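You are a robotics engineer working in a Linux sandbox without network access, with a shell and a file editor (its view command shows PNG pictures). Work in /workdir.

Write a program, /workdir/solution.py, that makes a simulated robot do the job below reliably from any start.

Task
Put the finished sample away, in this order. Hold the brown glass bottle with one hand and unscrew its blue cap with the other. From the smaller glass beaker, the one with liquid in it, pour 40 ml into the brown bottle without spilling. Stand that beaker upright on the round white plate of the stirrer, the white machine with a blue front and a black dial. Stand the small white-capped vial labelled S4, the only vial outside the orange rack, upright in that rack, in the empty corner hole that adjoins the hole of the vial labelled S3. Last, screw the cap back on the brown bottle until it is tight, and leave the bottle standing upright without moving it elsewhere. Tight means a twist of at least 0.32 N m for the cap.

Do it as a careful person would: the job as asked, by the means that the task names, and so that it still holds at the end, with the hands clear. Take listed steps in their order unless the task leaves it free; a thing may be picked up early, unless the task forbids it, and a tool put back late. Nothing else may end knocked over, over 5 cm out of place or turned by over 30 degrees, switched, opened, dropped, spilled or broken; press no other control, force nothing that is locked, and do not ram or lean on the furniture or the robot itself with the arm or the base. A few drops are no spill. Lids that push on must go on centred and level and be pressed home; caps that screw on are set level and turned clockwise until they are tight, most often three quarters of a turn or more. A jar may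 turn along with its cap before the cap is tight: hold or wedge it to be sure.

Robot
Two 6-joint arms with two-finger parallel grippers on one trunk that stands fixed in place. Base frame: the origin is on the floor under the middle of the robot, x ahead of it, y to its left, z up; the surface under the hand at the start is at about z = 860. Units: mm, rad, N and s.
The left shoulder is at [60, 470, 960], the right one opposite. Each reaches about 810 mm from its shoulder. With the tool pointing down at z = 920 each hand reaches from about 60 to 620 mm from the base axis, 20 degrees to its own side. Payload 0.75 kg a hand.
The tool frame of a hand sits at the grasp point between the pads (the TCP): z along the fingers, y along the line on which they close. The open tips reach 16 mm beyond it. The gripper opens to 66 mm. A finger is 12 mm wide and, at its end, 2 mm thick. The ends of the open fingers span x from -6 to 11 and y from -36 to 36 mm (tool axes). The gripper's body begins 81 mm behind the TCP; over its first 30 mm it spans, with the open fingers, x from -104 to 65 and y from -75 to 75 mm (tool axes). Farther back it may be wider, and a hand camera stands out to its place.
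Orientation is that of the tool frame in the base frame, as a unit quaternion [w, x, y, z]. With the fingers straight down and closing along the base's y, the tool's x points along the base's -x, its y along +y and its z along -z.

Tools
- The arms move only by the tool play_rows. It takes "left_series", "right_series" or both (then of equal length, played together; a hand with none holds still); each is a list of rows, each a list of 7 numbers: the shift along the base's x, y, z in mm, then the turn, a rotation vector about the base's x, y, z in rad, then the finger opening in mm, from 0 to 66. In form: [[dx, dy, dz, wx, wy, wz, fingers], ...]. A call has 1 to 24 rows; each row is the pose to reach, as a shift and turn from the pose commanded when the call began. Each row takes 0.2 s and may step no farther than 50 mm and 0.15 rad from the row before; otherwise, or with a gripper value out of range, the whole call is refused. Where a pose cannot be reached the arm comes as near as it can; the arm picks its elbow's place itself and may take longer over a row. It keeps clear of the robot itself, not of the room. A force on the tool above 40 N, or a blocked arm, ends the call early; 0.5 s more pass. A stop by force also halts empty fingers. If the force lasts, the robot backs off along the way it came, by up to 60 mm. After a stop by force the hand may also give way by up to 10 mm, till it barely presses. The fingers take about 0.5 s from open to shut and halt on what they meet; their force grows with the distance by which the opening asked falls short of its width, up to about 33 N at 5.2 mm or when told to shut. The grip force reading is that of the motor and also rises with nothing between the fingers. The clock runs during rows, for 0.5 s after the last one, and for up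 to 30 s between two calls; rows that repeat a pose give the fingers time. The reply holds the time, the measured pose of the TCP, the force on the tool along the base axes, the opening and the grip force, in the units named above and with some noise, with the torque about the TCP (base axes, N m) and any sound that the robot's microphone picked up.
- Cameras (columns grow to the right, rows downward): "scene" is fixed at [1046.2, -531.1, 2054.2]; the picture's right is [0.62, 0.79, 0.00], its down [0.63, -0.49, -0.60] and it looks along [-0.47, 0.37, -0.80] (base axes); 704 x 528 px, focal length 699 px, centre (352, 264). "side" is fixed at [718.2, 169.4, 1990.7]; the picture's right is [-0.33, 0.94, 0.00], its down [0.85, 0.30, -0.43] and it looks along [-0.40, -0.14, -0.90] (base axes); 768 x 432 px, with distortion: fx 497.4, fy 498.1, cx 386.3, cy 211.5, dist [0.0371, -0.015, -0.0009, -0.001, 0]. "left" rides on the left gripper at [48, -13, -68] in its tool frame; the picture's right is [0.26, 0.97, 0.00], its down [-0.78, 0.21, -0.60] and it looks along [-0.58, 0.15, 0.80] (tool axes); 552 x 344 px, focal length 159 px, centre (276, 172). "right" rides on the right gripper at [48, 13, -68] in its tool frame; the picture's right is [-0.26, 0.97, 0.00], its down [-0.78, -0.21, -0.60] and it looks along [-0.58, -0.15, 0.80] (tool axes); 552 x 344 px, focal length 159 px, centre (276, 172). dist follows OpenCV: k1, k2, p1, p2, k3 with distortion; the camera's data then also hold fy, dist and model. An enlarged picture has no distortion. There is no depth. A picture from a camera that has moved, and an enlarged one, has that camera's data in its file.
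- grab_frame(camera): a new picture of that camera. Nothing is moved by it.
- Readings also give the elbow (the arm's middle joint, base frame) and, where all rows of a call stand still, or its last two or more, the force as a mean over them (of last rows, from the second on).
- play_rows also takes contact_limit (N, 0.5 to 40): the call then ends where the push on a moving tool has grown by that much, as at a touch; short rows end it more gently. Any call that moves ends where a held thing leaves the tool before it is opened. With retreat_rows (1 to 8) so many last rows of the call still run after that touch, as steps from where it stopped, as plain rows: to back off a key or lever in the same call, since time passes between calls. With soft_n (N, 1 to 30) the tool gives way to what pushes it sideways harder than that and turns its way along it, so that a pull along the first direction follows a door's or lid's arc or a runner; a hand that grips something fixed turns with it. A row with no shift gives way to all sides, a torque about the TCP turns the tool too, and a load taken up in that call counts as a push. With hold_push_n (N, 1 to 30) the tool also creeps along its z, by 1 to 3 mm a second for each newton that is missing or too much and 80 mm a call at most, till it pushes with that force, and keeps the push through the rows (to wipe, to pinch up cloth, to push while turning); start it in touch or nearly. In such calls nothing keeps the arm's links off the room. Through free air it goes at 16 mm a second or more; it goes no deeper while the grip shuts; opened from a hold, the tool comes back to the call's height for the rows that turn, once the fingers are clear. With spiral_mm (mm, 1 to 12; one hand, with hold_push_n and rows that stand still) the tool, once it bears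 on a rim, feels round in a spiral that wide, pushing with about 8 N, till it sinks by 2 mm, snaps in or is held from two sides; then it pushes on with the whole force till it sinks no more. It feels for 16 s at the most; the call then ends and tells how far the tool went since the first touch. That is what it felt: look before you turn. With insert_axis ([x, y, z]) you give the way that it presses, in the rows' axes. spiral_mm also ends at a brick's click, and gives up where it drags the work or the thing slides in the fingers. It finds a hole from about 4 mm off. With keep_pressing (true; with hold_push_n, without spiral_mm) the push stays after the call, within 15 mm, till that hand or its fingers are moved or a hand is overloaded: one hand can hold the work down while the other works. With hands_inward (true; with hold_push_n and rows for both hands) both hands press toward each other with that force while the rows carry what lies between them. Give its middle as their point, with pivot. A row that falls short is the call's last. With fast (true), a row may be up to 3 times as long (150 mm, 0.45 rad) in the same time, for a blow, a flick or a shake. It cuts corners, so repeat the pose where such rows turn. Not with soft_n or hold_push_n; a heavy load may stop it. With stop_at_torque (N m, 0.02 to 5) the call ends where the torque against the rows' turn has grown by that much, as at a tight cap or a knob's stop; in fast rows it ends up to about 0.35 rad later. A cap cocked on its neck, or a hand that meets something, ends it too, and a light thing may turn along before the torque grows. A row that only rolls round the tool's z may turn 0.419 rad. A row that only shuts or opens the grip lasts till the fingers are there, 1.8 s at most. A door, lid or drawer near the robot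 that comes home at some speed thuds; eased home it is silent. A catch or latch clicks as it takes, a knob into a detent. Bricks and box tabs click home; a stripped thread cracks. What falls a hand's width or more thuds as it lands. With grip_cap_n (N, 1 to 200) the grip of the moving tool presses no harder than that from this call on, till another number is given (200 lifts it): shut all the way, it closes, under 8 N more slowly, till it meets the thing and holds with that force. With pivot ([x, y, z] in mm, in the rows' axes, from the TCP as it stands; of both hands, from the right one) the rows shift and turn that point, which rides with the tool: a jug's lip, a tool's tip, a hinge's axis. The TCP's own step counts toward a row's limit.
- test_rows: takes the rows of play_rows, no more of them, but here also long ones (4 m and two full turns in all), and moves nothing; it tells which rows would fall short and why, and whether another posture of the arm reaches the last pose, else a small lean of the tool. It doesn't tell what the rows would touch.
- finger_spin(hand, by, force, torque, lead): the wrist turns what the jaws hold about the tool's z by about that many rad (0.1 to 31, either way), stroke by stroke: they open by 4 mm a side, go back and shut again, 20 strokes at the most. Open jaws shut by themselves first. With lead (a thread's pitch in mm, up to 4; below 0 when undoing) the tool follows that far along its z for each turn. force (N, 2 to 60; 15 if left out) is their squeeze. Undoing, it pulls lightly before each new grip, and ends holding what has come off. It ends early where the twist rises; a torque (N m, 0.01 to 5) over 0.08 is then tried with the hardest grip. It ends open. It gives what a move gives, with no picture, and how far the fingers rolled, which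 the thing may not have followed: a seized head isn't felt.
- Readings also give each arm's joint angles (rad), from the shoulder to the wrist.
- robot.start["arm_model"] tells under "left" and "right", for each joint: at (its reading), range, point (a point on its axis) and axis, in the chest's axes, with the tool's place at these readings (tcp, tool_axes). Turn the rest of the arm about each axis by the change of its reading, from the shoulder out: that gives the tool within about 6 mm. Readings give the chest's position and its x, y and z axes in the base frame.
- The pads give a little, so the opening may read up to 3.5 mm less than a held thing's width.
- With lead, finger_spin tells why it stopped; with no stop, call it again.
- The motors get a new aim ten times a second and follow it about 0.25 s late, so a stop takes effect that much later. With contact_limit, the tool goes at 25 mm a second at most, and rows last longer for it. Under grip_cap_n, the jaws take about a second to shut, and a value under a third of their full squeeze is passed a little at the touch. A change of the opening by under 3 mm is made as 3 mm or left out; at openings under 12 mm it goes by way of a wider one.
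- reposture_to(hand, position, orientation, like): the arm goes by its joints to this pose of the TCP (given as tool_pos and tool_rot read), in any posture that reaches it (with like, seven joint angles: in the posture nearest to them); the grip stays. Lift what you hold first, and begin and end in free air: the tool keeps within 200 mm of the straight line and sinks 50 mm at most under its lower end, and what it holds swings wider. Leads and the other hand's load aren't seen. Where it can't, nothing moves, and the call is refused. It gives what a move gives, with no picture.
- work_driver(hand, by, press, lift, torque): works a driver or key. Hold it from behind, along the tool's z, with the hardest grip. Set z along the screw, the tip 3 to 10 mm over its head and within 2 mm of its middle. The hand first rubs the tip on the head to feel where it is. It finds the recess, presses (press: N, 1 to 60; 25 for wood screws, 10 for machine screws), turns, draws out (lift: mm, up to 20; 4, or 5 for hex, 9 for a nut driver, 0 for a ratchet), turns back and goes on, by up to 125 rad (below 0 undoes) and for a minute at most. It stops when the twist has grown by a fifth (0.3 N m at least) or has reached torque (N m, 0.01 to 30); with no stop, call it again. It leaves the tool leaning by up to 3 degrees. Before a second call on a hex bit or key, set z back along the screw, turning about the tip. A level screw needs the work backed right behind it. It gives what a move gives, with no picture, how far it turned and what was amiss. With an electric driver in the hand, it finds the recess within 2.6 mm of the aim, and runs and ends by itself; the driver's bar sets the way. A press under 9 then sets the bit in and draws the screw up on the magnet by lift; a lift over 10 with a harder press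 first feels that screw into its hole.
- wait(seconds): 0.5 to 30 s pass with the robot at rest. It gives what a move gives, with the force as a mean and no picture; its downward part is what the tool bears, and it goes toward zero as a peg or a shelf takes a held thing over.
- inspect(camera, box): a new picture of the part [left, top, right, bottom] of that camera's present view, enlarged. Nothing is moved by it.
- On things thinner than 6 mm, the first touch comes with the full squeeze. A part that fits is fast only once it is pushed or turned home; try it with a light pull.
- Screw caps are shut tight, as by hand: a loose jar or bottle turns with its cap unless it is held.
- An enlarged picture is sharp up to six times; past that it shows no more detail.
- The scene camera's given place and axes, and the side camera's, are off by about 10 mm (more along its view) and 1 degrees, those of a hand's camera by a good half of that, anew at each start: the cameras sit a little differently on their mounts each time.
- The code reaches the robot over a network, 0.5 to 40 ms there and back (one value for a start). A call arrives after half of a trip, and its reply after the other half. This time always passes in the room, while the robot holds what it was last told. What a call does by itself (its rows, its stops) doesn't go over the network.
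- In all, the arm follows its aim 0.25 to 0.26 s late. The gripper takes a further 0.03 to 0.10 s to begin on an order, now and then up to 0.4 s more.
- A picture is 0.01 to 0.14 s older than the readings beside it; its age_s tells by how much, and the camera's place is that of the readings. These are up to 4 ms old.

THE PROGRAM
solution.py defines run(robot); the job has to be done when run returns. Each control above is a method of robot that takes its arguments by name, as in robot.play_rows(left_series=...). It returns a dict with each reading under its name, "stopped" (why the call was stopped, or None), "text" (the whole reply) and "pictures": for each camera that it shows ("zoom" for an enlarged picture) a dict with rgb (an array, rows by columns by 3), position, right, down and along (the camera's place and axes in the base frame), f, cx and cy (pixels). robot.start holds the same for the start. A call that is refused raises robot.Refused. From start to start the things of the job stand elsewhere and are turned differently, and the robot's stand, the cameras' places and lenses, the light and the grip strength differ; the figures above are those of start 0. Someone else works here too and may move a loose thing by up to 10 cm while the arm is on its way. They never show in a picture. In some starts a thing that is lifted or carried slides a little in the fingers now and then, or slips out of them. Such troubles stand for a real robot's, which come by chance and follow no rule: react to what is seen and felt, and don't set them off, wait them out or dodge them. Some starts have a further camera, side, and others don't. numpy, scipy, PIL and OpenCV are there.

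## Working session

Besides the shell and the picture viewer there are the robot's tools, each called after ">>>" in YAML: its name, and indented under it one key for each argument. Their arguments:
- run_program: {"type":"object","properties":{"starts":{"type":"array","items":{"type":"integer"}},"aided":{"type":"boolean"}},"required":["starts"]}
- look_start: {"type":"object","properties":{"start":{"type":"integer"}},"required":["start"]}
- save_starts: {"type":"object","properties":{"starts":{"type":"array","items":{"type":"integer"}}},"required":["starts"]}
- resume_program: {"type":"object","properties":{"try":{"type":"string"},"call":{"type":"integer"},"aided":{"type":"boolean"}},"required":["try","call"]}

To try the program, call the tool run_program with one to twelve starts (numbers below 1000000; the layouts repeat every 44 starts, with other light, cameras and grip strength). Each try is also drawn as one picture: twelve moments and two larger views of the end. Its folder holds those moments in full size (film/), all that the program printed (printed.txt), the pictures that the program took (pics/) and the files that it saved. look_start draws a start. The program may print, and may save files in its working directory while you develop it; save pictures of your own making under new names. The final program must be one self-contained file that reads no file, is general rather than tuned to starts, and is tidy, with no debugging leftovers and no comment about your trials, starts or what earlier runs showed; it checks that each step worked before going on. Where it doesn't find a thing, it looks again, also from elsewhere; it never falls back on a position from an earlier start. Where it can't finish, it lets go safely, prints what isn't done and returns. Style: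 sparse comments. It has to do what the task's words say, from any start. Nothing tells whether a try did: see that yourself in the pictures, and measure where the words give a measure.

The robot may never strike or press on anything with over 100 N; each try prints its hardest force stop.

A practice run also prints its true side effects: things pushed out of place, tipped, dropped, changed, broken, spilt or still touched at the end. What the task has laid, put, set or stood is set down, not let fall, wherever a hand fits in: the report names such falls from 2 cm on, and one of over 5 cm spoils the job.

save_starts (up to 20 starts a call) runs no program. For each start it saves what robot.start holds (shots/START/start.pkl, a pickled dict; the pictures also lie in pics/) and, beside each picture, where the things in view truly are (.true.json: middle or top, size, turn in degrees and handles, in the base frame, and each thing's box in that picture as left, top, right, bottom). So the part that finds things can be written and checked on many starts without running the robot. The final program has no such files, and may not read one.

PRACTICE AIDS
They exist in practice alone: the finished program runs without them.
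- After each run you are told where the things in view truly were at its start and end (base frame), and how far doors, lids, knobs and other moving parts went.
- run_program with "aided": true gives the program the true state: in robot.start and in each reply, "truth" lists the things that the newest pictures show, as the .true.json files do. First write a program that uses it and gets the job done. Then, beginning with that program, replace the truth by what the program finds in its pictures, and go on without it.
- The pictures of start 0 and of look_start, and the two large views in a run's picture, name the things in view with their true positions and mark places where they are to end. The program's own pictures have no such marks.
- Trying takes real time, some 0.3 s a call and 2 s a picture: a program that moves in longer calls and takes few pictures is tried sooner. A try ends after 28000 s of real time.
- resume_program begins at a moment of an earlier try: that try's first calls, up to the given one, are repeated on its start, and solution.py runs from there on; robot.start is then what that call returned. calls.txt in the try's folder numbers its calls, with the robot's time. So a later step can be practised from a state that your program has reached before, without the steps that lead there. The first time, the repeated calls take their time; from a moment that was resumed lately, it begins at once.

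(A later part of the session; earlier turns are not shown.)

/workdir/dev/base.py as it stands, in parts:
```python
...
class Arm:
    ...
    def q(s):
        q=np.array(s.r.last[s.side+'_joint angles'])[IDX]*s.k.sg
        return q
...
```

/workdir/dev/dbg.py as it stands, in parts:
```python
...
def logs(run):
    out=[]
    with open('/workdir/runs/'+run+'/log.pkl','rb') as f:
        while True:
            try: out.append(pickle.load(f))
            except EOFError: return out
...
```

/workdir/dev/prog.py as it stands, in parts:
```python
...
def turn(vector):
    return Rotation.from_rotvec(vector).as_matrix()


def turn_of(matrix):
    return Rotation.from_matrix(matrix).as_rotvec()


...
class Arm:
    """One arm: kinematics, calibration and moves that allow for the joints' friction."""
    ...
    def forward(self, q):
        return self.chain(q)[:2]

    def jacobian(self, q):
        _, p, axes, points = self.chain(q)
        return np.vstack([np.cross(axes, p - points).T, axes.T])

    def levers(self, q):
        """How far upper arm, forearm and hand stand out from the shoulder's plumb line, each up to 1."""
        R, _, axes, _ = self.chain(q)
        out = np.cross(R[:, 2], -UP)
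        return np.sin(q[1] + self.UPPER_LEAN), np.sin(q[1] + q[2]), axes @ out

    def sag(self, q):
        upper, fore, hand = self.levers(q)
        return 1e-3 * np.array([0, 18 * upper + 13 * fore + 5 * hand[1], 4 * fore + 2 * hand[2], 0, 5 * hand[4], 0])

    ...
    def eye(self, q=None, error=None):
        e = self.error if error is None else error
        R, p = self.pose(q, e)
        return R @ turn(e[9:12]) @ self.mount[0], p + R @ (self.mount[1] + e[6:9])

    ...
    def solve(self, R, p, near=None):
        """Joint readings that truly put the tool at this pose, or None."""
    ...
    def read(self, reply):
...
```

```bash
cd /workdir/dev; cat > fr1.py <<'E'
from dbg import *
class Rb: pass
def series(run,side):
    L=logs(run); r=Rb(); r.start=dict(L[0]['out']); 
    for c in r.start['pictures'].values(): c['rgb']=np.zeros((344,552,3),np.uint8)
    a=Arm(r,side); Rc,pc=a.forward(a.q); out=[]; aim=a.q.copy()
    def ik(R,p,q):
        for _ in range(8):
            Rn,pn=a.forward(q); J=a.jacobian(q); J[3:]*=200; q=q+np.linalg.solve(J.T@J+1e-2*np.eye(6),J.T@np.r_[p-pn,200*turn_of(R@Rn.T)])
        return q
    for e in L[1:]:
        if e['call']!='play_rows' or side+'_series' not in e['kw']: continue
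        o=e['out']; q0=a.q.copy(); a.read(o); row=np.array(e['kw'][side+'_series'][-1])
        Rc,pc=turn(row[3:6])@Rc,pc+row[:3]
        if o['stopped']: Rc,pc=a.forward(a.q)
        aim0=aim; aim=ik(Rc,pc,a.q.copy())
        out.append(dict(n=e['n'],q=a.q.copy(),dq=a.q-q0,lag=aim-a.q,daim=aim-aim0,sag=a.sag(a.q),lev=a.levers(a.q),rows=len(e['kw'][side+'_series']),stop=o['stopped'],F=np.array(o[side+'_ft_force']),w=a.width))
    return out
if __name__=='__main__':
    S=series(sys.argv[1],sys.argv[2])
    for s in S:
        if int(sys.argv[3])<=s['n']<=int(sys.argv[4]): print(s['n'],s['rows'],'daim',1e3*s['daim'][[0,1,2,4]],'dq',1e3*s['dq'][[0,1,2,4]],'lag',1e3*s['lag'][[0,1,2,4]],'sag',1e3*s['sag'][[1,2,4]],s['F'])
E
python3 fr1.py 024_start99 left 306 336
```

```text
306 8 daim [  -1.5 -113.9  -97.   189.9] dq [  -0.5 -103.8  -76.4  180.1] lag [  3.8 -14.2 -23.2   9. ] sag [15.1  4.2  1.9] [ -0.9   1.1 -10.5]
307 5 daim [   0.   -85.8 -129.6  210.2] dq [   0.2  -84.7 -131.4  215.1] lag [  3.6 -15.3 -21.4   4.1] sag [14.7  4.6  1.9] [ -1.5  -0.9 -10.3]
308 14 daim [ -265.9   842.6 -1325.1   507.7] dq [ -260.5   817.3 -1310.4   494.4] lag [ -1.8  10.  -36.1  17.4] sag [28.   4.7  1.9] [-19.2  25.1 -12.2]
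310 2 daim [ -3.2 -13.7  58.1 -35.5] dq [ -2.5   6.3  43.  -30.9] lag [ -2.6 -10.1 -21.   12.9] sag [28.1  4.7  1.8] [ 14.6 -16.5   9.5]
311 2 daim [ -0.7   0.9 -25.   12.3] dq [ -3.7  -1.1 -18.4  10.4] lag [  0.4  -8.1 -27.6  14.8] sag [28.1  4.7  1.8] [-13.6  15.8  -9.9]
312 2 daim [ 4.9 -0.7 18.4 -7.9] dq [ 1.4  1.  10.5 -9. ] lag [  3.9  -9.8 -19.7  16. ] sag [28.1  4.7  1.8] [ 12.4 -17.3   7.9]
313 2 daim [ 1.4  0.6 -5.7  7.3] dq [ 0.8 -0.4  4.3 -0.1] lag [  4.5  -8.7 -29.7  23.4] sag [28.1  4.7  1.8] [ 0.7 -1.6 -1.2]
315 2 daim [ -7.4 -25.8   2.7   3.9] dq [-0.3  0.  -4.  13. ] lag [ -2.6 -34.6 -23.   14.3] sag [28.1  4.7  1.8] [ 7.1 -7.2 -2.8]
316 2 daim [-2.  -5.2 -2.5 -4.9] dq [-2.2 -3.8 -7.6 -1.8] lag [ -2.4 -35.9 -17.9  11.2] sag [28.1  4.7  1.8] [ 18.6 -23.7   6.5]
317 2 daim [ 0.1 12.3  5.6 -1.1] dq [-0.2 -3.7  6.1 -4.2] lag [ -2.1 -19.9 -18.4  14.2] sag [28.   4.7  1.8] [ 13.4 -16.8   5.9]
318 2 daim [ 0.3  1.   7.5 -6.4] dq [-0.2  0.1 10.3 -6.9] lag [ -1.6 -19.  -21.1  14.8] sag [28.   4.7  1.8] [ 16.9 -21.3   8.5]
320 8 daim [  0.1  -0.3  39.4 -30.1] dq [ -2.4  -6.5  27.2 -24.1] lag [  0.9 -12.9  -8.9   8.8] sag [28.   4.7  1.8] [ 2.7 -0.7  2.4]
321 5 daim [  3.5  -4.2 -35.2  23.2] dq [  1.5  -1.  -24.8  23.9] lag [  2.8 -16.1 -19.3   8.2] sag [28.   4.7  1.8] [-10.2  10.8  -8.5]
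322 2 daim [ 1.  -2.1 17.9 -8.6] dq [  0.7   0.6  17.  -12.2] lag [  3.  -18.7 -18.3  11.8] sag [28.   4.7  1.8] [ 15.1 -17.8   9.1]
323 2 daim [  0.2  -0.1 -17.2   7. ] dq [ -0.2  -1.6 -16.2  12.4] lag [  3.4 -17.3 -19.3   6.4] sag [27.9  4.7  1.8] [-12.1  15.2 -10.6]
324 2 daim [  0.3  -1.3  19.2 -10.5] dq [  0.6   1.1  15.1 -14.3] lag [  3.1 -19.6 -15.1  10.2] sag [28.   4.7  1.8] [ 14.6 -19.8   9.6]
325 2 daim [ -0.3   0.5 -18.2   7.8] dq [ -0.   -1.1 -20.7  14.3] lag [  2.9 -18.  -12.7   3.7] sag [28.   4.7  1.9] [-8.   9.8 -7.3]
326 2 daim [ -0.3  -0.8  18.3 -10.4] dq [ -0.2   1.4  25.6 -21.2] lag [  2.7 -20.1 -20.   14.4] sag [28.   4.7  1.8] [ 16.8 -20.7   8.7]
327 2 daim [ -0.2   0.9 -18.7  13.1] dq [-0.1 -1.5 -6.7  9. ] lag [  2.6 -17.8 -32.   18.5] sag [28.   4.7  1.8] [-7.9  9.7 -9.9]
329 8 daim [  1.3  -1.7  52.3 -35.8] dq [  0.5 -10.2  34.3 -31.2] lag [  3.4  -9.2 -14.1  13.9] sag [27.9  4.7  1.9] [ 5.3 -6.3  4.1]
330 5 daim [  0.1  -6.8 -35.4  18.9] dq [  1.3  -0.8 -24.8  21.3] lag [  2.1 -15.2 -24.7  11.5] sag [27.9  4.7  1.9] [-11.7  13.6 -10.6]
331 2 daim [-5.  -3.  18.2 -8.6] dq [-1.4  0.1  2.2 -4. ] lag [ -1.4 -18.4  -8.7   6.9] sag [27.9  4.7  1.9] [ 15.1 -16.1   9.9]
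332 2 daim [ 0.  -0.8  5.8 -4.2] dq [-0.4 -0.1 12.2 -8.8] lag [ -1.  -19.1 -15.1  11.5] sag [27.9  4.7  1.9] [ 15.2 -16.5   7.7]
333 2 daim [  4.9  -0.2 -16.    5.9] dq [ 0.5 -0.3 -1.8  1.5] lag [  3.5 -19.1 -29.2  15.8] sag [27.9  4.7  1.9] [-8.3  9.8 -9.6]
334 2 daim [ 0.4 -0.4  5.7 -6.8] dq [ 0.1  0.1 -1.5  0.3] lag [  3.8 -19.6 -22.    8.7] sag [27.9  4.7  1.9] [ 1.2 -2.7 -1.7]
335 2 daim [0.2 0.  0.7 0.1] dq [ 0.2 -0.8 -2.4  2.1] lag [  3.8 -18.8 -18.9   6.8] sag [27.9  4.7  1.9] [-9.2  9.1 -8.2]
336 2 daim [-0.3 -0.5 -1.5 -0.2] dq [ 0.1  0.2 -1.4  0.3] lag [  3.5 -19.5 -19.    6.3] sag [27.9  4.7  1.9] [ 3.1 -5.2  0.5]
```

```bash
cd /workdir; ls; wc -l src/*.py; cat tools/build.sh; cat exp/f1.py; cat src/a_core.py
```

```text
__pycache__
dev
exp
pics
runs
shots
solution.py
src
start0
tools
v
  357 src/a_core.py
  214 src/b_survey.py
  159 src/c_fit.py
  190 src/d_things.py
  182 src/e_hand.py
  122 src/f_job.py
  235 src/g_bottle.py
  152 src/h_beaker.py
   79 src/i_vial.py
    5 src/z_run.py
 1695 total
#!/bin/bash
# build.sh [exp]: with an experiment file -> dev build; without -> final build
cd /workdir
cat src/[a-y]_*.py dev/harness.py > dev/prog.py
if [ -n "$1" ]; then cat dev/prog.py dev/inst.py exp/$1.py > solution.py; else cat src/[a-z]_*.py > solution.py; fi
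python3 -m py_compile solution.py
watch(Hand,'shut',lambda s,o,*a:fmt(s.side,a[0],s.width,s.pose()[1]-[0,0,BENCH]))
watch(Hand,'sink',lambda s,o,*a:fmt(o,*ft(s),s.carried()[1]-[0,0,BENCH]))
watch(CapWork,'stroke',lambda s,o,*a:fmt(a[0],s.heading(),*ft(s.turner),'tw',s.twist(),s.turner.pose()[1]-[0,0,BENCH],o) if s.turner.grip==0 else None)
watch(CapWork,'hold',lambda s,o,*a:fmt(s.holder.side,s.pitch,*s.ends))
watch(Beaker,'content',lambda s,o,*a:fmt(o))
watch(Pouring,'plan_pour',lambda s,o,*a:fmt(*o,'spout',s.spout))
watch(Pouring,'tip',lambda s,o,*a:fmt(*np.degrees(a[2:]),np.degrees(o)))
watch(Pouring,'measure',lambda s,o,*a:G.setdefault('ml',[]).append(round(o,1)) or fmt(o))
watch(Racking,'choose_hole',lambda s,o,*a:fmt(s.hole,s.rack.hole(s.hole)))
watch(Bench,'calibrate',lambda s,o,*a:fmt(sum(x[0] is a[0] for x in s.sightings)))
watch(Job,'search',lambda s,o,*a:print('searched',a[1].name,G['r'].n) or fmt(a[1].name,a[1].place))
RESUME=None
def run(robot):
    r=G['r']=Log(robot); G['keep']=True
    if RESUME: k0,(job,caps,pouring,racking)=restore(r,RESUME)
    else: k0=0; job=Job(r); caps,pouring,racking=CapWork(job),Pouring(job),Racking(job)
    def survey():
        job.survey(); say(*[fmt(t.name,t.place) for t in job.things])
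    steps=[survey,caps.open,pouring.pour,pouring.stand,racking.stow,caps.close]
    for k,step in list(enumerate(steps))[k0:]:
        say('=====',k,step.__name__)
        for _ in range(3):
            try: step(); break
            except Exception as e:
                say(traceback.format_exc()); print('FAIL',step.__name__,r.n,repr(e))
                if not isinstance(e,Failed): return
                job.withdraw()
        else: return
        light(job); save(r,'s%d'%(k+1),(k+1,(job,caps,pouring,racking)))
    print('DONE',G.get('ml'))
"""Put the finished sample away: open the bottle, pour, stow beaker and vial, close the bottle.

Units are mm, rad, N and ml. The arms are first calibrated against the bench top.
"""
import copy

import cv2
import numpy as np
from scipy.ndimage import map_coordinates
from scipy.optimize import least_squares
from scipy.spatial import cKDTree
from scipy.spatial.transform import Rotation

BENCH = 860.0
UP = np.array([0.0, 0.0, 1.0])
OPEN = 66.0


class Failed(Exception):
    """A step could not be done."""


def turn(vector):
    return Rotation.from_rotvec(vector).as_matrix()


def turn_of(matrix):
    return Rotation.from_matrix(matrix).as_rotvec()


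def rot_y(a):
    c, s = np.cos(a), np.sin(a)
    return np.array([[c, 0, s], [0, 1, 0], [-s, 0, c]])


def rot_z(a):
    c, s = np.cos(a), np.sin(a)
    return np.array([[c, -s, 0], [s, c, 0], [0, 0, 1]])


def facing(heading, pitch, roll=0.0):
    """Tool axes for fingers that point along heading, pitch below level."""
    return rot_z(heading) @ rot_y(np.pi / 2 + pitch) @ rot_z(roll)


def norm(v):
    return float(np.linalg.norm(v))


def unit(v):
    return np.asarray(v, float) / norm(v)


def wrap(a):
    return (a + np.pi) % (2 * np.pi) - np.pi


def bearing(v):
    return float(np.arctan2(v[1], v[0]))


def level(a):
    return np.array([np.cos(a), np.sin(a), 0.0])


def at(xy, height):
    return np.array([xy[0], xy[1], BENCH + height])


def apart(a, b):
    return norm(np.subtract(a[:2], b[:2]))


class View:
    """A picture with its pinhole camera."""

    def __init__(self, picture):
        self.rgb = picture['rgb']
        self.f = picture['f']
        self.centre = np.array([picture['cx'], picture['cy']], float)
        self.p = np.array(picture['position'], float)
        u, _, v = np.linalg.svd(np.array([picture[k] for k in ('right', 'down', 'along')], float).T)
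        self.R = u @ v
        self.signals = {}

    def signal(self, make):
        if make not in self.signals:
            self.signals[make] = make(self.rgb)
        return self.signals[make]

    def placed(self, R, p):
        view = copy.copy(self)
        view.R, view.p = R, p
        return view

    def shifted(self, x):
        return self.placed(turn(x[3:]) @ self.R, self.p + x[:3])

    def depth(self, points):
        return (np.asarray(points, float) - self.p) @ self.R[:, 2]

    def project(self, points):
        d = (np.asarray(points, float) - self.p) @ self.R
        return self.centre + self.f * d[..., :2] / np.maximum(d[..., 2:], 1e-3)

    def ray(self, uv):
        d = (np.asarray(uv, float) - self.centre) / self.f
        return np.concatenate([d, np.ones(d.shape[:-1] + (1,))], -1) @ self.R.T

    def hit(self, uv, height=0.0):
        d = self.ray(uv)
        return self.p + d * ((BENCH + height - self.p[2]) / d[..., 2:])

    def inside(self, uv, margin=0):
        h, w = self.rgb.shape[:2]
        return (uv[..., 0] > margin) & (uv[..., 0] < w - margin) & (uv[..., 1] > margin) & (uv[..., 1] < h - margin)

    def sample(self, image, uv):
        uv = (uv - 0.5).astype(np.float32)
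        return cv2.remap(image, uv[..., 0], uv[..., 1], cv2.INTER_LINEAR, borderMode=cv2.BORDER_REPLICATE)


class Arm:
    """One arm: kinematics, calibration and moves that allow for the joints' friction."""

    UPPER, UPPER_LEAN, FORE, HAND = 305.85, 0.196, 300.0, 199.8
    JOINTS = [0, 1, 3, 4, 5, 6]
    PLAY = np.array([0.0025, 0.018, 0.008, 0.002, 0.003, 0.002])
    LEAST_BEND = 0.42

    def __init__(self, robot, side):
        self.robot, self.side = robot, side
        start = robot.start
        model = start['arm_model'][side]
        self.base = np.add(start['chest position'], model['point'][1])
        self.sign = np.array([1.0] * 6 if side == 'right' else [-1.0, 1, 1, -1, 1, -1])
        self.limits = np.array(model['range'])[self.JOINTS].T
        self.error = np.zeros(15)
        self.camera_error, self.camera_spread = np.zeros(6), np.array([5, 5, 6, 0.008, 0.008, 0.008])
        self.lag = np.zeros(6)
        self.grip = OPEN
        self.read(start)
        R, p = self.forward(self.q)
        camera = View(start['pictures'][side])
        self.mount = R.T @ camera.R, R.T @ (camera.p - p)
        self.frame = camera.rgb.shape[1::-1], camera.f, camera.centre

    def chain(self, q):
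        waist = rot_z(q[0])
        elbow = self.base + (waist @ rot_y(q[1] + self.UPPER_LEAN))[:, 2] * self.UPPER
        fore = waist @ rot_y(q[1] + q[2])
        wrist = elbow + fore[:, 2] * self.FORE
        rolled = fore @ rot_z(q[3])
        R = rolled @ rot_y(q[4]) @ rot_z(q[5])
        axes = np.array([UP, waist[:, 1], waist[:, 1], fore[:, 2], rolled[:, 1], R[:, 2]])
        return R, wrist + R[:, 2] * self.HAND, axes, np.array([self.base, self.base, elbow, wrist, wrist, wrist])

    def forward(self, q):
        return self.chain(q)[:2]

    def jacobian(self, q):
        _, p, axes, points = self.chain(q)
        return np.vstack([np.cross(axes, p - points).T, axes.T])

    def levers(self, q):
        """How far upper arm, forearm and hand stand out from the shoulder's plumb line, each up to 1."""
        R, _, axes, _ = self.chain(q)
        out = np.cross(R[:, 2], -UP)
        return np.sin(q[1] + self.UPPER_LEAN), np.sin(q[1] + q[2]), axes @ out

    def sag(self, q):
        upper, fore, hand = self.levers(q)
        return 1e-3 * np.array([0, 18 * upper + 13 * fore + 5 * hand[1], 4 * fore + 2 * hand[2], 0, 5 * hand[4], 0])

    def offsets(self, q, error=None):
        e = self.error if error is None else error
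        upper, fore, hand = self.levers(q)
        return e[:6] + [0, e[12] * (upper + 0.7 * fore), e[13] * fore, e[14] * hand[3], e[14] * hand[4], 0]

    def pose(self, q=None, error=None):
        """True axes and place of the tool at these joint readings."""
        q = self.q if q is None else q
        return self.forward(q + self.offsets(q, error))

    def eye(self, q=None, error=None):
        e = self.error if error is None else error
        R, p = self.pose(q, e)
        return R @ turn(e[9:12]) @ self.mount[0], p + R @ (self.mount[1] + e[6:9])

    def balls(self, q):
        """Balls (x, y, z, radius) that roughly cover the arm."""
        R, p, _, joints = self.chain(q)
        nodes = np.c_[[self.base - 100 * UP, self.base, joints[2], joints[3], p - 130 * R[:, 2], p - 90 * R[:, 2], p],
                      [60, 50, 40, 40, 40, 75, 20]]
        return np.vstack([np.linspace(a, b, n) for a, b, n in zip(nodes, nodes[1:], (2, 7, 7, 2, 1, 4))])

    def hides(self, eye, points, q=None):
        """Which points the arm hides from an eye."""
        balls = self.balls(self.q if q is None else q)
        rays = np.reshape(points, (-1, 3)) - eye
        length = np.linalg.norm(rays, axis=1, keepdims=True)
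        along = rays / length @ (balls[:, :3] - eye).T
        return np.any((((balls[:, :3] - eye) ** 2).sum(1) - along ** 2 < balls[:, 3] ** 2) & (along < length), axis=1)

    def stretch(self, q):
        return norm(self.chain(q)[3][3] - self.base)

    def solve(self, R, p, near=None):
        """Joint readings that truly put the tool at this pose, or None."""
        w = p - R[:, 2] * self.HAND - self.base
        out = np.hypot(w[0], w[1])
        c = (w @ w - self.UPPER ** 2 - self.FORE ** 2) / (2 * self.UPPER * self.FORE)
        if not -1 < c < np.cos(self.LEAST_BEND - self.UPPER_LEAN):
            return None
        bend = np.arccos(c)
        lean = np.arctan2(out, w[2]) - np.arctan2(self.FORE * np.sin(bend), self.UPPER + self.FORE * np.cos(bend))
        M = (rot_z(bearing(w)) @ rot_y(lean + bend)).T @ R
        found = []
        for s in (1, -1):
            q = np.array([bearing(w), lean - self.UPPER_LEAN, bend + self.UPPER_LEAN, np.arctan2(s * M[1, 2], s * M[0, 2]),
                          s * np.arccos(np.clip(M[2, 2], -1, 1)), np.arctan2(s * M[2, 1], -s * M[2, 0])])
            q -= self.offsets(q - self.offsets(q))
            if np.all(q > self.limits[0] + 0.03) and np.all(q < self.limits[1] - 0.03):
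                found.append(q)
        return min(found, key=lambda q: abs(q[3]) if near is None else np.abs(q - near).sum(), default=None)

    def read(self, reply):
        self.reply = reply
        self.width = reply[self.side + '_grip_width']
        q = np.array(reply[self.side + '_joint angles'])[self.JOINTS] * self.sign
        _, p, axes, points = self.chain(q)
        at_elbow = np.zeros((3, 6))
        at_elbow[:, :2] = np.cross(axes[:2], points[2] - self.base).T
        A = np.vstack([self.jacobian(q)[:3] / 0.15, at_elbow / 0.15, np.eye(6) / 6e-4])
        b = np.r_[(reply[self.side + '_tool_pos'] - p) / 0.15, (reply[self.side + '_elbow'] - points[2]) / 0.15, np.zeros(6)]
        self.q = q + np.linalg.lstsq(A, b, rcond=None)[0]

    def play(self, aims, grip=None, **options):
        """Send motor aims (joint space) as rows; gives why it stopped, or None."""
        self.grip = self.grip if grip is None else float(np.clip(grip, 0, OPEN))
        while len(aims):
            last = self.q + self.lag
            R0, p0 = Ra, pa = self.forward(last - self.sag(last))
            rows = []
            while len(aims) and len(rows) < 24:
                share = 1.0
                while True:
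                    aim = last + share * (aims[0] - last)
                    R, p = self.forward(aim - self.sag(aim))
                    if norm(p - pa) < 48 and norm(turn_of(R @ Ra.T)) < 0.145:
                        break
                    share *= 0.7
                aims = aims[1:] if share == 1 else aims
                last, Ra, pa = aim, R, p
                rows.append([float(v) for v in (*(p - p0), *turn_of(R @ R0.T), self.grip)])
            self.read(self.robot.play_rows(**{self.side + '_series': rows}, **options))
            self.lag = np.clip(last - self.q, -self.PLAY, self.PLAY)
            if self.reply['stopped']:
                self.lag = np.clip(self.sag(self.q), -self.PLAY, self.PLAY)
                return self.reply['stopped']
        return None

    def follow(self, path, rest=0, **options):
        """Pass through joint readings, one a row, leading each joint by its friction."""
        aims, lag, last = [], self.lag, self.q
        for q in path:
            lag = np.clip(lag + 6 * (q - last), -self.PLAY, self.PLAY)
            aims.append(q + lag)
            last = q
        return self.play(aims + aims[-1:] * rest, **options)

    @staticmethod
    def eased(rows):
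        """Shares of a way that takes this many rows at full speed, with a soft start and stop."""
        n = int(np.ceil(rows)) + (3 if rows > 1 else 1)
        k = np.arange(n)
        speed = np.minimum(1, np.minimum((k + 1) / 2.5, (n - k - 0.5) / 3))
        return np.cumsum(speed) / speed.sum()

    def swing(self, goal, speed=180.0, **options):
        """Go to joint readings by the joints."""
        poses = [self.forward(self.q + s * (goal - self.q)) for s in np.linspace(0, 1, 9)]
        way = max(max(norm(b[1] - a[1]), 300 * norm(turn_of(b[0] @ a[0].T))) for a, b in zip(poses, poses[1:])) * 8
        way = max(way, 150 * np.abs(goal - self.q).max())
        return self.follow([self.q + s * (goal - self.q) for s in self.eased(way / (0.2 * speed))], **options)

    def trace(self, poses, q=None):
        """Joint readings along true poses, or None where one is out of reach."""
        path = []
        for R, p in poses:
            q = self.solve(R, p, q)
            if q is None:
                return None
            path.append(q)
        return path

    def line(self, R, p, speed=100.0, **options):
        """Go straight to a true pose."""
        R0, p0 = self.pose()
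        w = turn_of(R @ R0.T)
        way = max(norm(p - p0), 200 * norm(w))
        path = self.trace([(turn(s * w) @ R0, p0 + s * (p - p0)) for s in self.eased(way / (0.2 * speed))], self.q)
        if path is None or np.abs(np.diff([self.q] + path, axis=0)).max() > 0.5:
            goal = self.solve(R, p, self.q)
            if goal is None:
                raise Failed(f'the {self.side} hand does not reach {np.round(p)}')
            return self.swing(goal, speed, **options)
        return self.follow(path, **options)

    def nudge(self, R, p, slack, tilt, point, rows=2, **options):
        """Bring a point of the tool to its place at this pose. Shoulder and elbow stick, so they move only if they must."""
        Rn, pn = self.pose()
        J = self.jacobian(self.q + self.offsets(self.q))
        J[:3] += np.cross(J[3:].T, Rn @ point).T
        scale = np.r_[slack, [tilt] * 3]
        A, b = J / scale[:, None], np.r_[p + R @ point - pn - Rn @ point, turn_of(R @ Rn.T)] / scale
        for free in ([0, 3, 4, 5], [0, 2, 3, 4, 5], [0, 1, 3, 4, 5], list(range(6))):
            step = np.zeros(6)
            step[free] = np.linalg.solve(A[:, free].T @ A[:, free] + 100 * np.eye(len(free)), A[:, free].T @ b)
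            if norm(b - A @ step) < 0.8:
                break
        lag = np.where(np.abs(step) > 4e-4, np.sign(step) * self.PLAY, self.lag)
        lag[1:3] = np.where(step[1:3] == 0, 0.3 * self.lag[1:3], lag[1:3])
        return self.play([self.q + s * step + lag for s in np.arange(1, rows + 1) / rows], **options)

    def settle(self, R, p, across=0.7, height=2.0, tilt=0.02, point=np.zeros(3), tries=6):
        """Correct the rest error of a point of the tool."""
        for _ in range(tries):
            Rn, pn = self.pose()
            miss = p + R @ point - pn - Rn @ point
            if norm(miss[:2]) < across and abs(miss[2]) < height and norm(turn_of(R @ Rn.T)) < tilt:
                return True
            self.nudge(R, p, [across / 3, across / 3, height], tilt, point)
        return False

    def fingers(self, width, rest=1, **options):
        return self.play([self.q + self.lag] * (1 + rest), grip=width, **options)

    def look(self, target=None, radius=None):
        """A picture from the hand, enlarged round a target if one is given."""
        (w, h), f, centre = self.frame
        R, p = self.eye()
        box = [0, 0, w, h] if target is None else box_round((target - p) @ R, radius, f, centre, w, h)
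        view = View(self.robot.inspect(camera=self.side, box=box)['pictures']['zoom']).placed(R, p)
        view.q = self.q.copy()
        return view


def box_round(d, radius, f, centre, w, h):
    """Part of a w by h picture that shows a ball at d (camera axes)."""
    if d[2] < 20:
        return [0, 0, w, h]
    uv = centre + f * d[:2] / d[2]
    half_h = float(np.clip(radius * f * norm(d) / d[2] ** 2, h / 12, h / 2))
    half = np.array([half_h * w / h, half_h])
    uv = np.clip(uv, half, [w, h] - half)
    return [int(round(v)) for v in (*(uv - half), *(uv + half))]
```

```bash
cd /workdir; cat src/c_fit.py src/d_things.py
```

```text
def tones(rgb, floor=15):
    """Colours on a scale on which a step of 1 is about one percent."""
    return 100 * np.log(rgb.astype(np.float32) + floor)


def brightness(rgb):
    return tones(rgb).mean(2)


def darkness(rgb):
    return -brightness(rgb)


def blueness(rgb):
    return 1.5 * tones(rgb, 80) @ np.float32([-1, 0, 1])


def orangeness(rgb):
    return tones(rgb) @ np.float32([1.3, 0, -1])


def wetness(rgb):
    return tones(rgb) @ np.float32([-2.3, 0.9, 0.9])


def ring(radius, z, n=72):
    a = np.arange(n) * 2 * np.pi / n
    return np.c_[radius * np.cos(a), radius * np.sin(a), np.full(n, float(z))]


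def rectangle(middle, size, z, n=12):
    s, o = (np.arange(n) + 1) / (n + 1) - 0.5, np.full(n, 0.5)
    return np.c_[middle[0] + size[0] * np.r_[s, o, -s, -o], middle[1] + size[1] * np.r_[-o, s, o, -s], np.full(4 * n, float(z))]


class Edge:
    """A contour of a thing: a step down in a signal from inside to outside, or a line of some width."""

    def __init__(self, points, signal, contrast, width=0.0, hull=False, either=False, keep=None):
        self.cloud, self.signal, self.contrast = np.vstack(points), signal, contrast
        self.width, self.hull, self.either, self.keep = width, hull, either, keep

    def points(self, project):
        if not self.hull:
            return self.cloud
        uv = project(self.cloud)
        hull = cv2.convexHull(uv.astype(np.float32), returnPoints=False).ravel()
        hull = np.r_[hull, hull[0]]
        way = np.r_[0, np.cumsum(np.linalg.norm(np.diff(uv[hull], axis=0), axis=1))]
        stops = np.linspace(0, way[-1], 90, endpoint=False)
        return np.column_stack([np.interp(stops, way, self.cloud[hull, k]) for k in range(3)])

    def strength(self, inner, on, outer):
        if not self.width:
            return np.abs(inner - outer) if self.either else inner - outer
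        ridge = on - 0.7 * np.maximum(inner, outer) - 0.3 * np.minimum(inner, outer)
        return np.maximum(ridge, 0.7 * np.minimum(inner, outer) + 0.3 * np.maximum(inner, outer) - on) if self.either else ridge

    def seek(self, view, place, reach):
        """Where the contour lies in a view, up to reach mm off: points, pixels, normals per mm, count of points in view."""
        points = self.points(lambda cloud: view.project(place(cloud)))
        uv = view.project(place(points))
        scale = view.f / max(view.depth(place(points)).mean(), 20)
        soft = max(1.0, 0.35 * scale * self.width if self.width else 0.1 * scale * reach)
        along = np.roll(uv, -1, 0) - np.roll(uv, 1, 0)
        out = along[:, ::-1] * [1, -1] / np.maximum(np.linalg.norm(along, axis=1, keepdims=True), 1e-6)
        out *= np.sign(((uv - uv.mean(0)) * out).sum())
        n = int(2 * (reach * scale + 6 * soft))
        steps = np.arange(-n, n + 1) / 2
        spots = uv[:, None] + steps[:, None] * out[:, None]
        values = sum(view.sample(view.signal(self.signal), spots + k * along[:, None] / 8) for k in (-1, 0, 1)) / 3
        values = cv2.GaussianBlur(values, (2 * int(6 * soft) + 1, 1), 2 * soft, borderType=cv2.BORDER_REPLICATE)
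        gap = int(round((5 if self.width else 3) * soft))
        score = self.strength(np.roll(values, gap, 1), values, np.roll(values, -gap, 1))
        peak = (score >= np.roll(score, 1, 1)) & (score >= np.roll(score, -1, 1)) & (np.abs(steps) <= reach * scale + 0.5)
        merit = np.tanh(score / (4 * self.contrast)) * (1 - 0.5 * (steps / (reach * scale + 1)) ** 2)
        k = np.where(peak, merit, -2).argmax(1)
        a, b, c = (score[np.arange(len(k)), k + d] for d in (-1, 0, 1))
        shown = view.inside(uv, 3) & (True if self.keep is None else self.keep(points))
        good = shown & peak.any(1) & (b > self.contrast)
        offset = steps[k] + 0.25 * (a - c) / np.minimum(a + c - 2 * b, -1e-6)
        return points[good], (uv + offset[:, None] * out)[good], out[good] / scale, shown.sum()


STANDING = (10, 10, 1, 1e-5, 1e-5, 1e-5)


def tamed(misses):
    return 0.5 * np.sign(misses) * np.sqrt(np.log1p(misses ** 2))


def fit(views, edges, p, R=np.eye(3), spread=STANDING, reaches=(6, 3, 1.5)):
    """Fit a thing's pose to its edges; gives its place, its axes and the share of the edges found in each view."""
    p0, spread, x = np.array(p, float), np.array(spread, float), np.zeros(6)

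    def placed(y, points):
        return p0 + y[:3] + points @ (turn(y[3:]) @ R).T

    def misses(y):
        return [((views[i].project(placed(y, points)) - uv) * out).sum(1) for i, points, uv, out, _ in found]

    for reach in reaches:
        found = [(i, *edge.seek(view, lambda points: placed(x, points), reach)) for i, view in enumerate(views) for edge in edges]
        x = least_squares(lambda y: np.r_[tamed(np.concatenate(misses(y)) * 4 / reach), y / spread], x,
                          x_scale=spread, max_nfev=25).x
    share = np.zeros((2, len(views)))
    for m, (i, *_, n) in zip(misses(x), found):
        share[:, i] += (np.abs(m) < 0.5 * reaches[-1]).sum(), n
    return p0 + x[:3], turn(x[3:]) @ R, share[0] / np.maximum(share[1], 30)


class Plane:
    """A level grid on which pictures are laid to search them for things of known height."""

    def __init__(self, low, high, step=1.5):
        self.step = step
        self.xy = np.dstack(np.meshgrid(np.arange(low[0], high[0], step), np.arange(low[1], high[1], step), indexing='ij'))

    def lay(self, view, signal, height):
        """A view's signal on the grid at this height, and where it is in view and sharp."""
        points = np.dstack([self.xy, np.full(self.xy.shape[:2], BENCH + height)])
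        uv = view.project(points)
        blur = ((points - view.p) ** 2).sum(2) / max(view.p[2] - BENCH - height, 1) / view.f
        return view.sample(view.signal(signal), uv), view.inside(uv, 1) & (view.depth(points) > 10) & (blur < 6)

    def circles(self, view, radius, height, signal, contrast, line=False):
        """For each place, the share of a circle round it that shows in the view."""
        flat, valid = self.lay(view, signal, height)
        flat = cv2.GaussianBlur(flat, (0, 0), 0.7)
        edge = Edge([ring(radius, height)], signal, contrast, width=line)

        def moved(image, d):
            shift = np.float32([[1, 0, -d[1] / self.step], [0, 1, -d[0] / self.step]])
            return cv2.warpAffine(image, shift, image.shape[::-1], borderMode=cv2.BORDER_REPLICATE)

        total = np.zeros_like(flat)
        for out in ring(1, 0, 20):
            across = np.cross(UP, out)
            smooth = (moved(flat, 2 * across) + moved(flat, -2 * across)) / 2
            gap = out * (3 if line else 2)
            strength = edge.strength(moved(smooth, -gap), smooth, moved(smooth, gap))
            total += moved(np.clip(strength / contrast, -0.5, 1) * valid, radius * out) / 20
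        return total

    def peaks(self, score, count=3, gap=30):
        """The best places and their scores."""
        score, found = score.copy(), []
        for _ in range(count):
            best = np.unravel_index(score.argmax(), score.shape)
            found.append((at(self.xy[best], 0), float(score[best])))
            score[np.linalg.norm(self.xy - self.xy[best], axis=2) < gap] = -1
        return found

    def search(self, views, circles, count=3):
        """The places at which most views show these circles."""
        shares = np.sort([sum(self.circles(view, *circle) for circle in circles) for view in views], axis=0)
        return self.peaks(shares[-max(2, len(views) // 4):].mean(0), count)


class Thing:
    """Something that stands on the bench: its outline as (radius, height) steps, its looks and its place."""

    name, outline, circles, edges = '', [], [], []
    spread = (10, 10, 2, 1e-5, 1e-5, 1e-5)
    likely, certain = 0.45, 0.4

    def __init__(self, place=None):
        self.place, self.axes = place, np.eye(3)

    def middle(self):
        return self.place + self.outline[-1][1] / 2 * UP

    def size(self):
        return float(np.hypot(self.outline[0][0], self.outline[-1][1] / 2)) + 10

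    def gap(self, points):
        """Distance from the nearest of these points."""
        d = points - self.place
        out = np.hypot(d[:, 0], d[:, 1])
        return min(float(np.hypot(np.maximum(out - r, 0), np.maximum(d[:, 2] - h, 0)).min()) for r, h in self.outline)

    def search(self, plane, views, taken=()):
        """Look for it all over a plane."""
        for place, score in plane.search(views, self.circles, 8):
            if score > self.likely and all(other.gap(place[None]) > 0 for other in taken):
                self.place = place
                return True
        return False

    def confirm(self, view, height=0.0):
        """Measure its place in a close picture, if it stands where it was thought to."""
        place, axes, share = fit([view], self.edges, at(self.place, height), self.axes, self.spread, (8, 4, 2, 1.3))
        if share[0] < self.certain or abs(place[2] - BENCH - height) > 7:
            return False
        self.place, self.axes = place, axes
        return True


def cap_edges(foot):
    return [Edge([ring(23.7, foot), ring(23.7, foot + 25), ring(23.1, foot + 26)], blueness, 15, hull=True)]


class Cap(Thing):
    name, outline = 'blue cap', [(23.5, 26)]
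    circles, edges = [(23, 26, blueness, 25)], cap_edges(0)
    SEATED, LOOSE = 116.0, 120.0


class Bottle(Thing):
    name = 'brown bottle'
    MOUTH = 136.0
    BODY = [Edge([ring(35, 3), ring(35, 88), ring(17.5, 113)], darkness, 15, hull=True, keep=lambda p: p[:, 2] < 110)]
    NECK = [Edge([ring(17.5, 113), ring(17.5, MOUTH)], darkness, 12, hull=True, keep=lambda p: p[:, 2] > 116)]
    likely = 0.8

    def __init__(self):
        super().__init__()
        self.wear_cap(True)

    def wear_cap(self, capped):
        self.outline = [(35, 92), (28, 106), (23.5, 146) if capped else (17.5, self.MOUTH)]
        self.edges = self.BODY + (cap_edges(Cap.SEATED) if capped else self.NECK)
        self.circles = [(35, 88, darkness, 30), (23, 142, blueness, 25) if capped else (35, 2, darkness, 30)]


class Beaker(Thing):
    name, outline = 'small beaker', [(28, 71)]
    RIM, BORE, HEIGHT, FLOOR = 26.2, 24.5, 70.0, 1.5
    ML_PER_MM = np.pi * BORE ** 2 / 1000
    circles = [(26, 70, darkness, 6, True)]
    edges = [Edge([ring(RIM, HEIGHT)], darkness, 6, width=1.3),
             Edge([ring(24.6, 0.3), ring(25.7, 2), ring(25.7, 66)], darkness, 4, width=0.8, hull=True, keep=lambda p: p[:, 2] < 60)]
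    likely, certain = 0.38, 0.35

    def content(self, view):
        """Millilitres by the liquid's surface, or None if it does not show."""
        levels = np.arange(3, 62, 0.25)
        uv = view.project(self.place + ring(self.BORE, 0, 90) + levels[:, None, None] * UP)
        out = (np.roll(uv, -1, 1) - np.roll(uv, 1, 1))[..., ::-1] * [1, -1]
        out *= np.sign(((uv - uv.mean(1, keepdims=True)) * out).sum((1, 2), keepdims=True))
        out *= 0.8 * view.f / view.depth(self.middle()) / np.linalg.norm(out, axis=2, keepdims=True)
        wet = cv2.GaussianBlur(view.signal(wetness), (0, 0), 1.0)
        score = np.tanh((view.sample(wet, uv - out) - view.sample(wet, uv + out)) / 15).mean(1)
        best = score.argmax()
        if score[best] < 0.3:
            return None
        weight = np.maximum(score - 0.6 * score[best], 0) * (np.abs(levels - levels[best]) < 3)
        return float(weight @ levels / weight.sum() - self.FLOOR) * self.ML_PER_MM

    def spout(self, view):
        """Bearing of the spout in a picture from above."""
        bearings, span = np.radians(np.arange(0, 360, 5.0)), np.radians(np.linspace(-12, 12, 9))
        dark = cv2.GaussianBlur(view.signal(darkness), (0, 0), 0.3 * view.f / view.depth(self.place + self.HEIGHT * UP))
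        a = bearings[:, None] + span

        def shade(r):
            return view.sample(dark, view.project(self.place + np.dstack([r * np.cos(a), r * np.sin(a), 0 * a + self.HEIGHT])))

        def line(r):
            return np.tanh((shade(r) - (shade(r - 2.2) + shade(r + 2.2)) / 2) / 25).mean(1)

        return bearings[np.argmax(line(self.RIM + 3 - 7.8 * np.abs(span)) - line(self.RIM))]

    @classmethod
    def tilt_for(cls, content):
        """The tilt at which this much stays in the beaker."""
        x = (np.arange(200) / 100 - 0.995) * cls.BORE
        tilts = np.radians(np.arange(88, 5, -0.25))[:, None]
        depth = np.maximum(cls.HEIGHT - cls.FLOOR - (cls.BORE - x) * np.tan(tilts) + 1.3 / np.cos(tilts), 0)
        return float(np.interp(content, depth @ np.sqrt(cls.BORE ** 2 - x ** 2) * cls.BORE / 50000, tilts[:, 0]))


class Vial(Thing):
    name, outline = 'vial S4', [(15, 60)]
    circles = [(14.7, 60, brightness, 8)]
    edges = [Edge([ring(14.7, 60)], brightness, 5, either=True)]
    likely, certain = 0.65, 0.6


class Plate(Thing):
    name, outline = "stirrer's plate", [(100, 70)]
    circles = [(67, 70, brightness, 6)]
    edges = [Edge([ring(67.2, 63.5), ring(67.2, 70)], brightness, 3, hull=True, either=True)]


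class Rack(Thing):
    """Its x points to the back, away from the robot."""

    name, outline = 'orange rack', [(83, 65)]
    HOLES = [(x, y) for x in (-21, 21) for y in (-42, 0, 42)]
    TOP, FLOOR = 26.0, 4.0
    edges = [Edge([rectangle((0, 0), (94, 136), TOP, 30)], orangeness, 20)] + [
        Edge([rectangle(hole, (32, 32), 26, 6)], darkness, 6) for hole in HOLES]
    spread = (10, 10, 2, 1e-5, 1e-5, 0.1)
    likely, certain = 0.3, 0.25

    def hole(self, xy):
        return self.place + self.axes @ [*xy, self.FLOOR]

    def gap(self, points):
        d = np.abs((points - self.place) @ self.axes) - [47, 68, self.TOP]
        vials = [Vial(self.hole(hole)).gap(points) for hole in self.HOLES]
        return min(float(np.linalg.norm(np.maximum(d, 0), axis=1).min()), *vials)

    def search(self, plane, views, taken=()):
        """Look for an orange rectangle of its size."""
        votes, count = 0, 0
        for view in views:
            flat, valid = plane.lay(view, orangeness, 22)
            if valid.any():
                orange = (flat > np.median(flat[valid]) + 70) & valid
                votes += cv2.morphologyEx(orange.astype(np.uint8), cv2.MORPH_CLOSE, np.ones((31, 31))) * valid
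                count += valid.astype(int)
        share = (votes / np.maximum(count, 3)).astype(np.float32)
        s = np.arange(-66, 67) * plane.step
        found = []
        for heading in np.radians(np.arange(-88, 90, 4)):
            x, y = np.abs(np.dstack(np.meshgrid(s, s, indexing='ij')) @ rot_z(heading)[:2, :2]).transpose(2, 0, 1)
            inside = (x < 47) & (y < 68)
            around = (x < 62) & (y < 83) & ~inside
            score = cv2.filter2D(share, -1, (inside / inside.sum() - around / around.sum()).astype(np.float32))
            found.append((*plane.peaks(score, 1)[0], heading))
        place, score, heading = max(found, key=lambda entry: entry[1])
        if score > self.likely:
            self.place, self.axes = place, rot_z(heading)
        return score > self.likely


def label_scores(view, foot):
    """How well the label of a vial reads as S1, S2 and S3."""
    a, z = np.meshgrid(bearing(view.p - foot) + np.arange(-20, 20, 0.25) / 14, np.arange(49, 25, -0.25))
    flat = view.sample(view.signal(darkness), view.project(foot + np.dstack([14 * np.cos(a), 14 * np.sin(a), z])))

    def ink(image):
        return cv2.GaussianBlur(image, (0, 0), 1.5) - cv2.GaussianBlur(image, (0, 0), 6)

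    scores = []
    for digit in '123':
        best = -1
        for scale in (0.9, 1.0, 1.1):
            text = np.zeros((120, 160), np.uint8)
            cv2.putText(text, 'S', (12, 100), cv2.FONT_HERSHEY_SIMPLEX, 3.7, 255, 9)
            cv2.putText(text, digit, (86, 100), cv2.FONT_HERSHEY_SIMPLEX, 2.6, 255, 9)
            text = cv2.resize(text, None, fx=scale / 2, fy=0.5, interpolation=cv2.INTER_AREA).astype(np.float32)
            best = max(best, cv2.matchTemplate(ink(flat), ink(text), cv2.TM_CCOEFF_NORMED).max())
        scores.append(float(best))
    return scores
```

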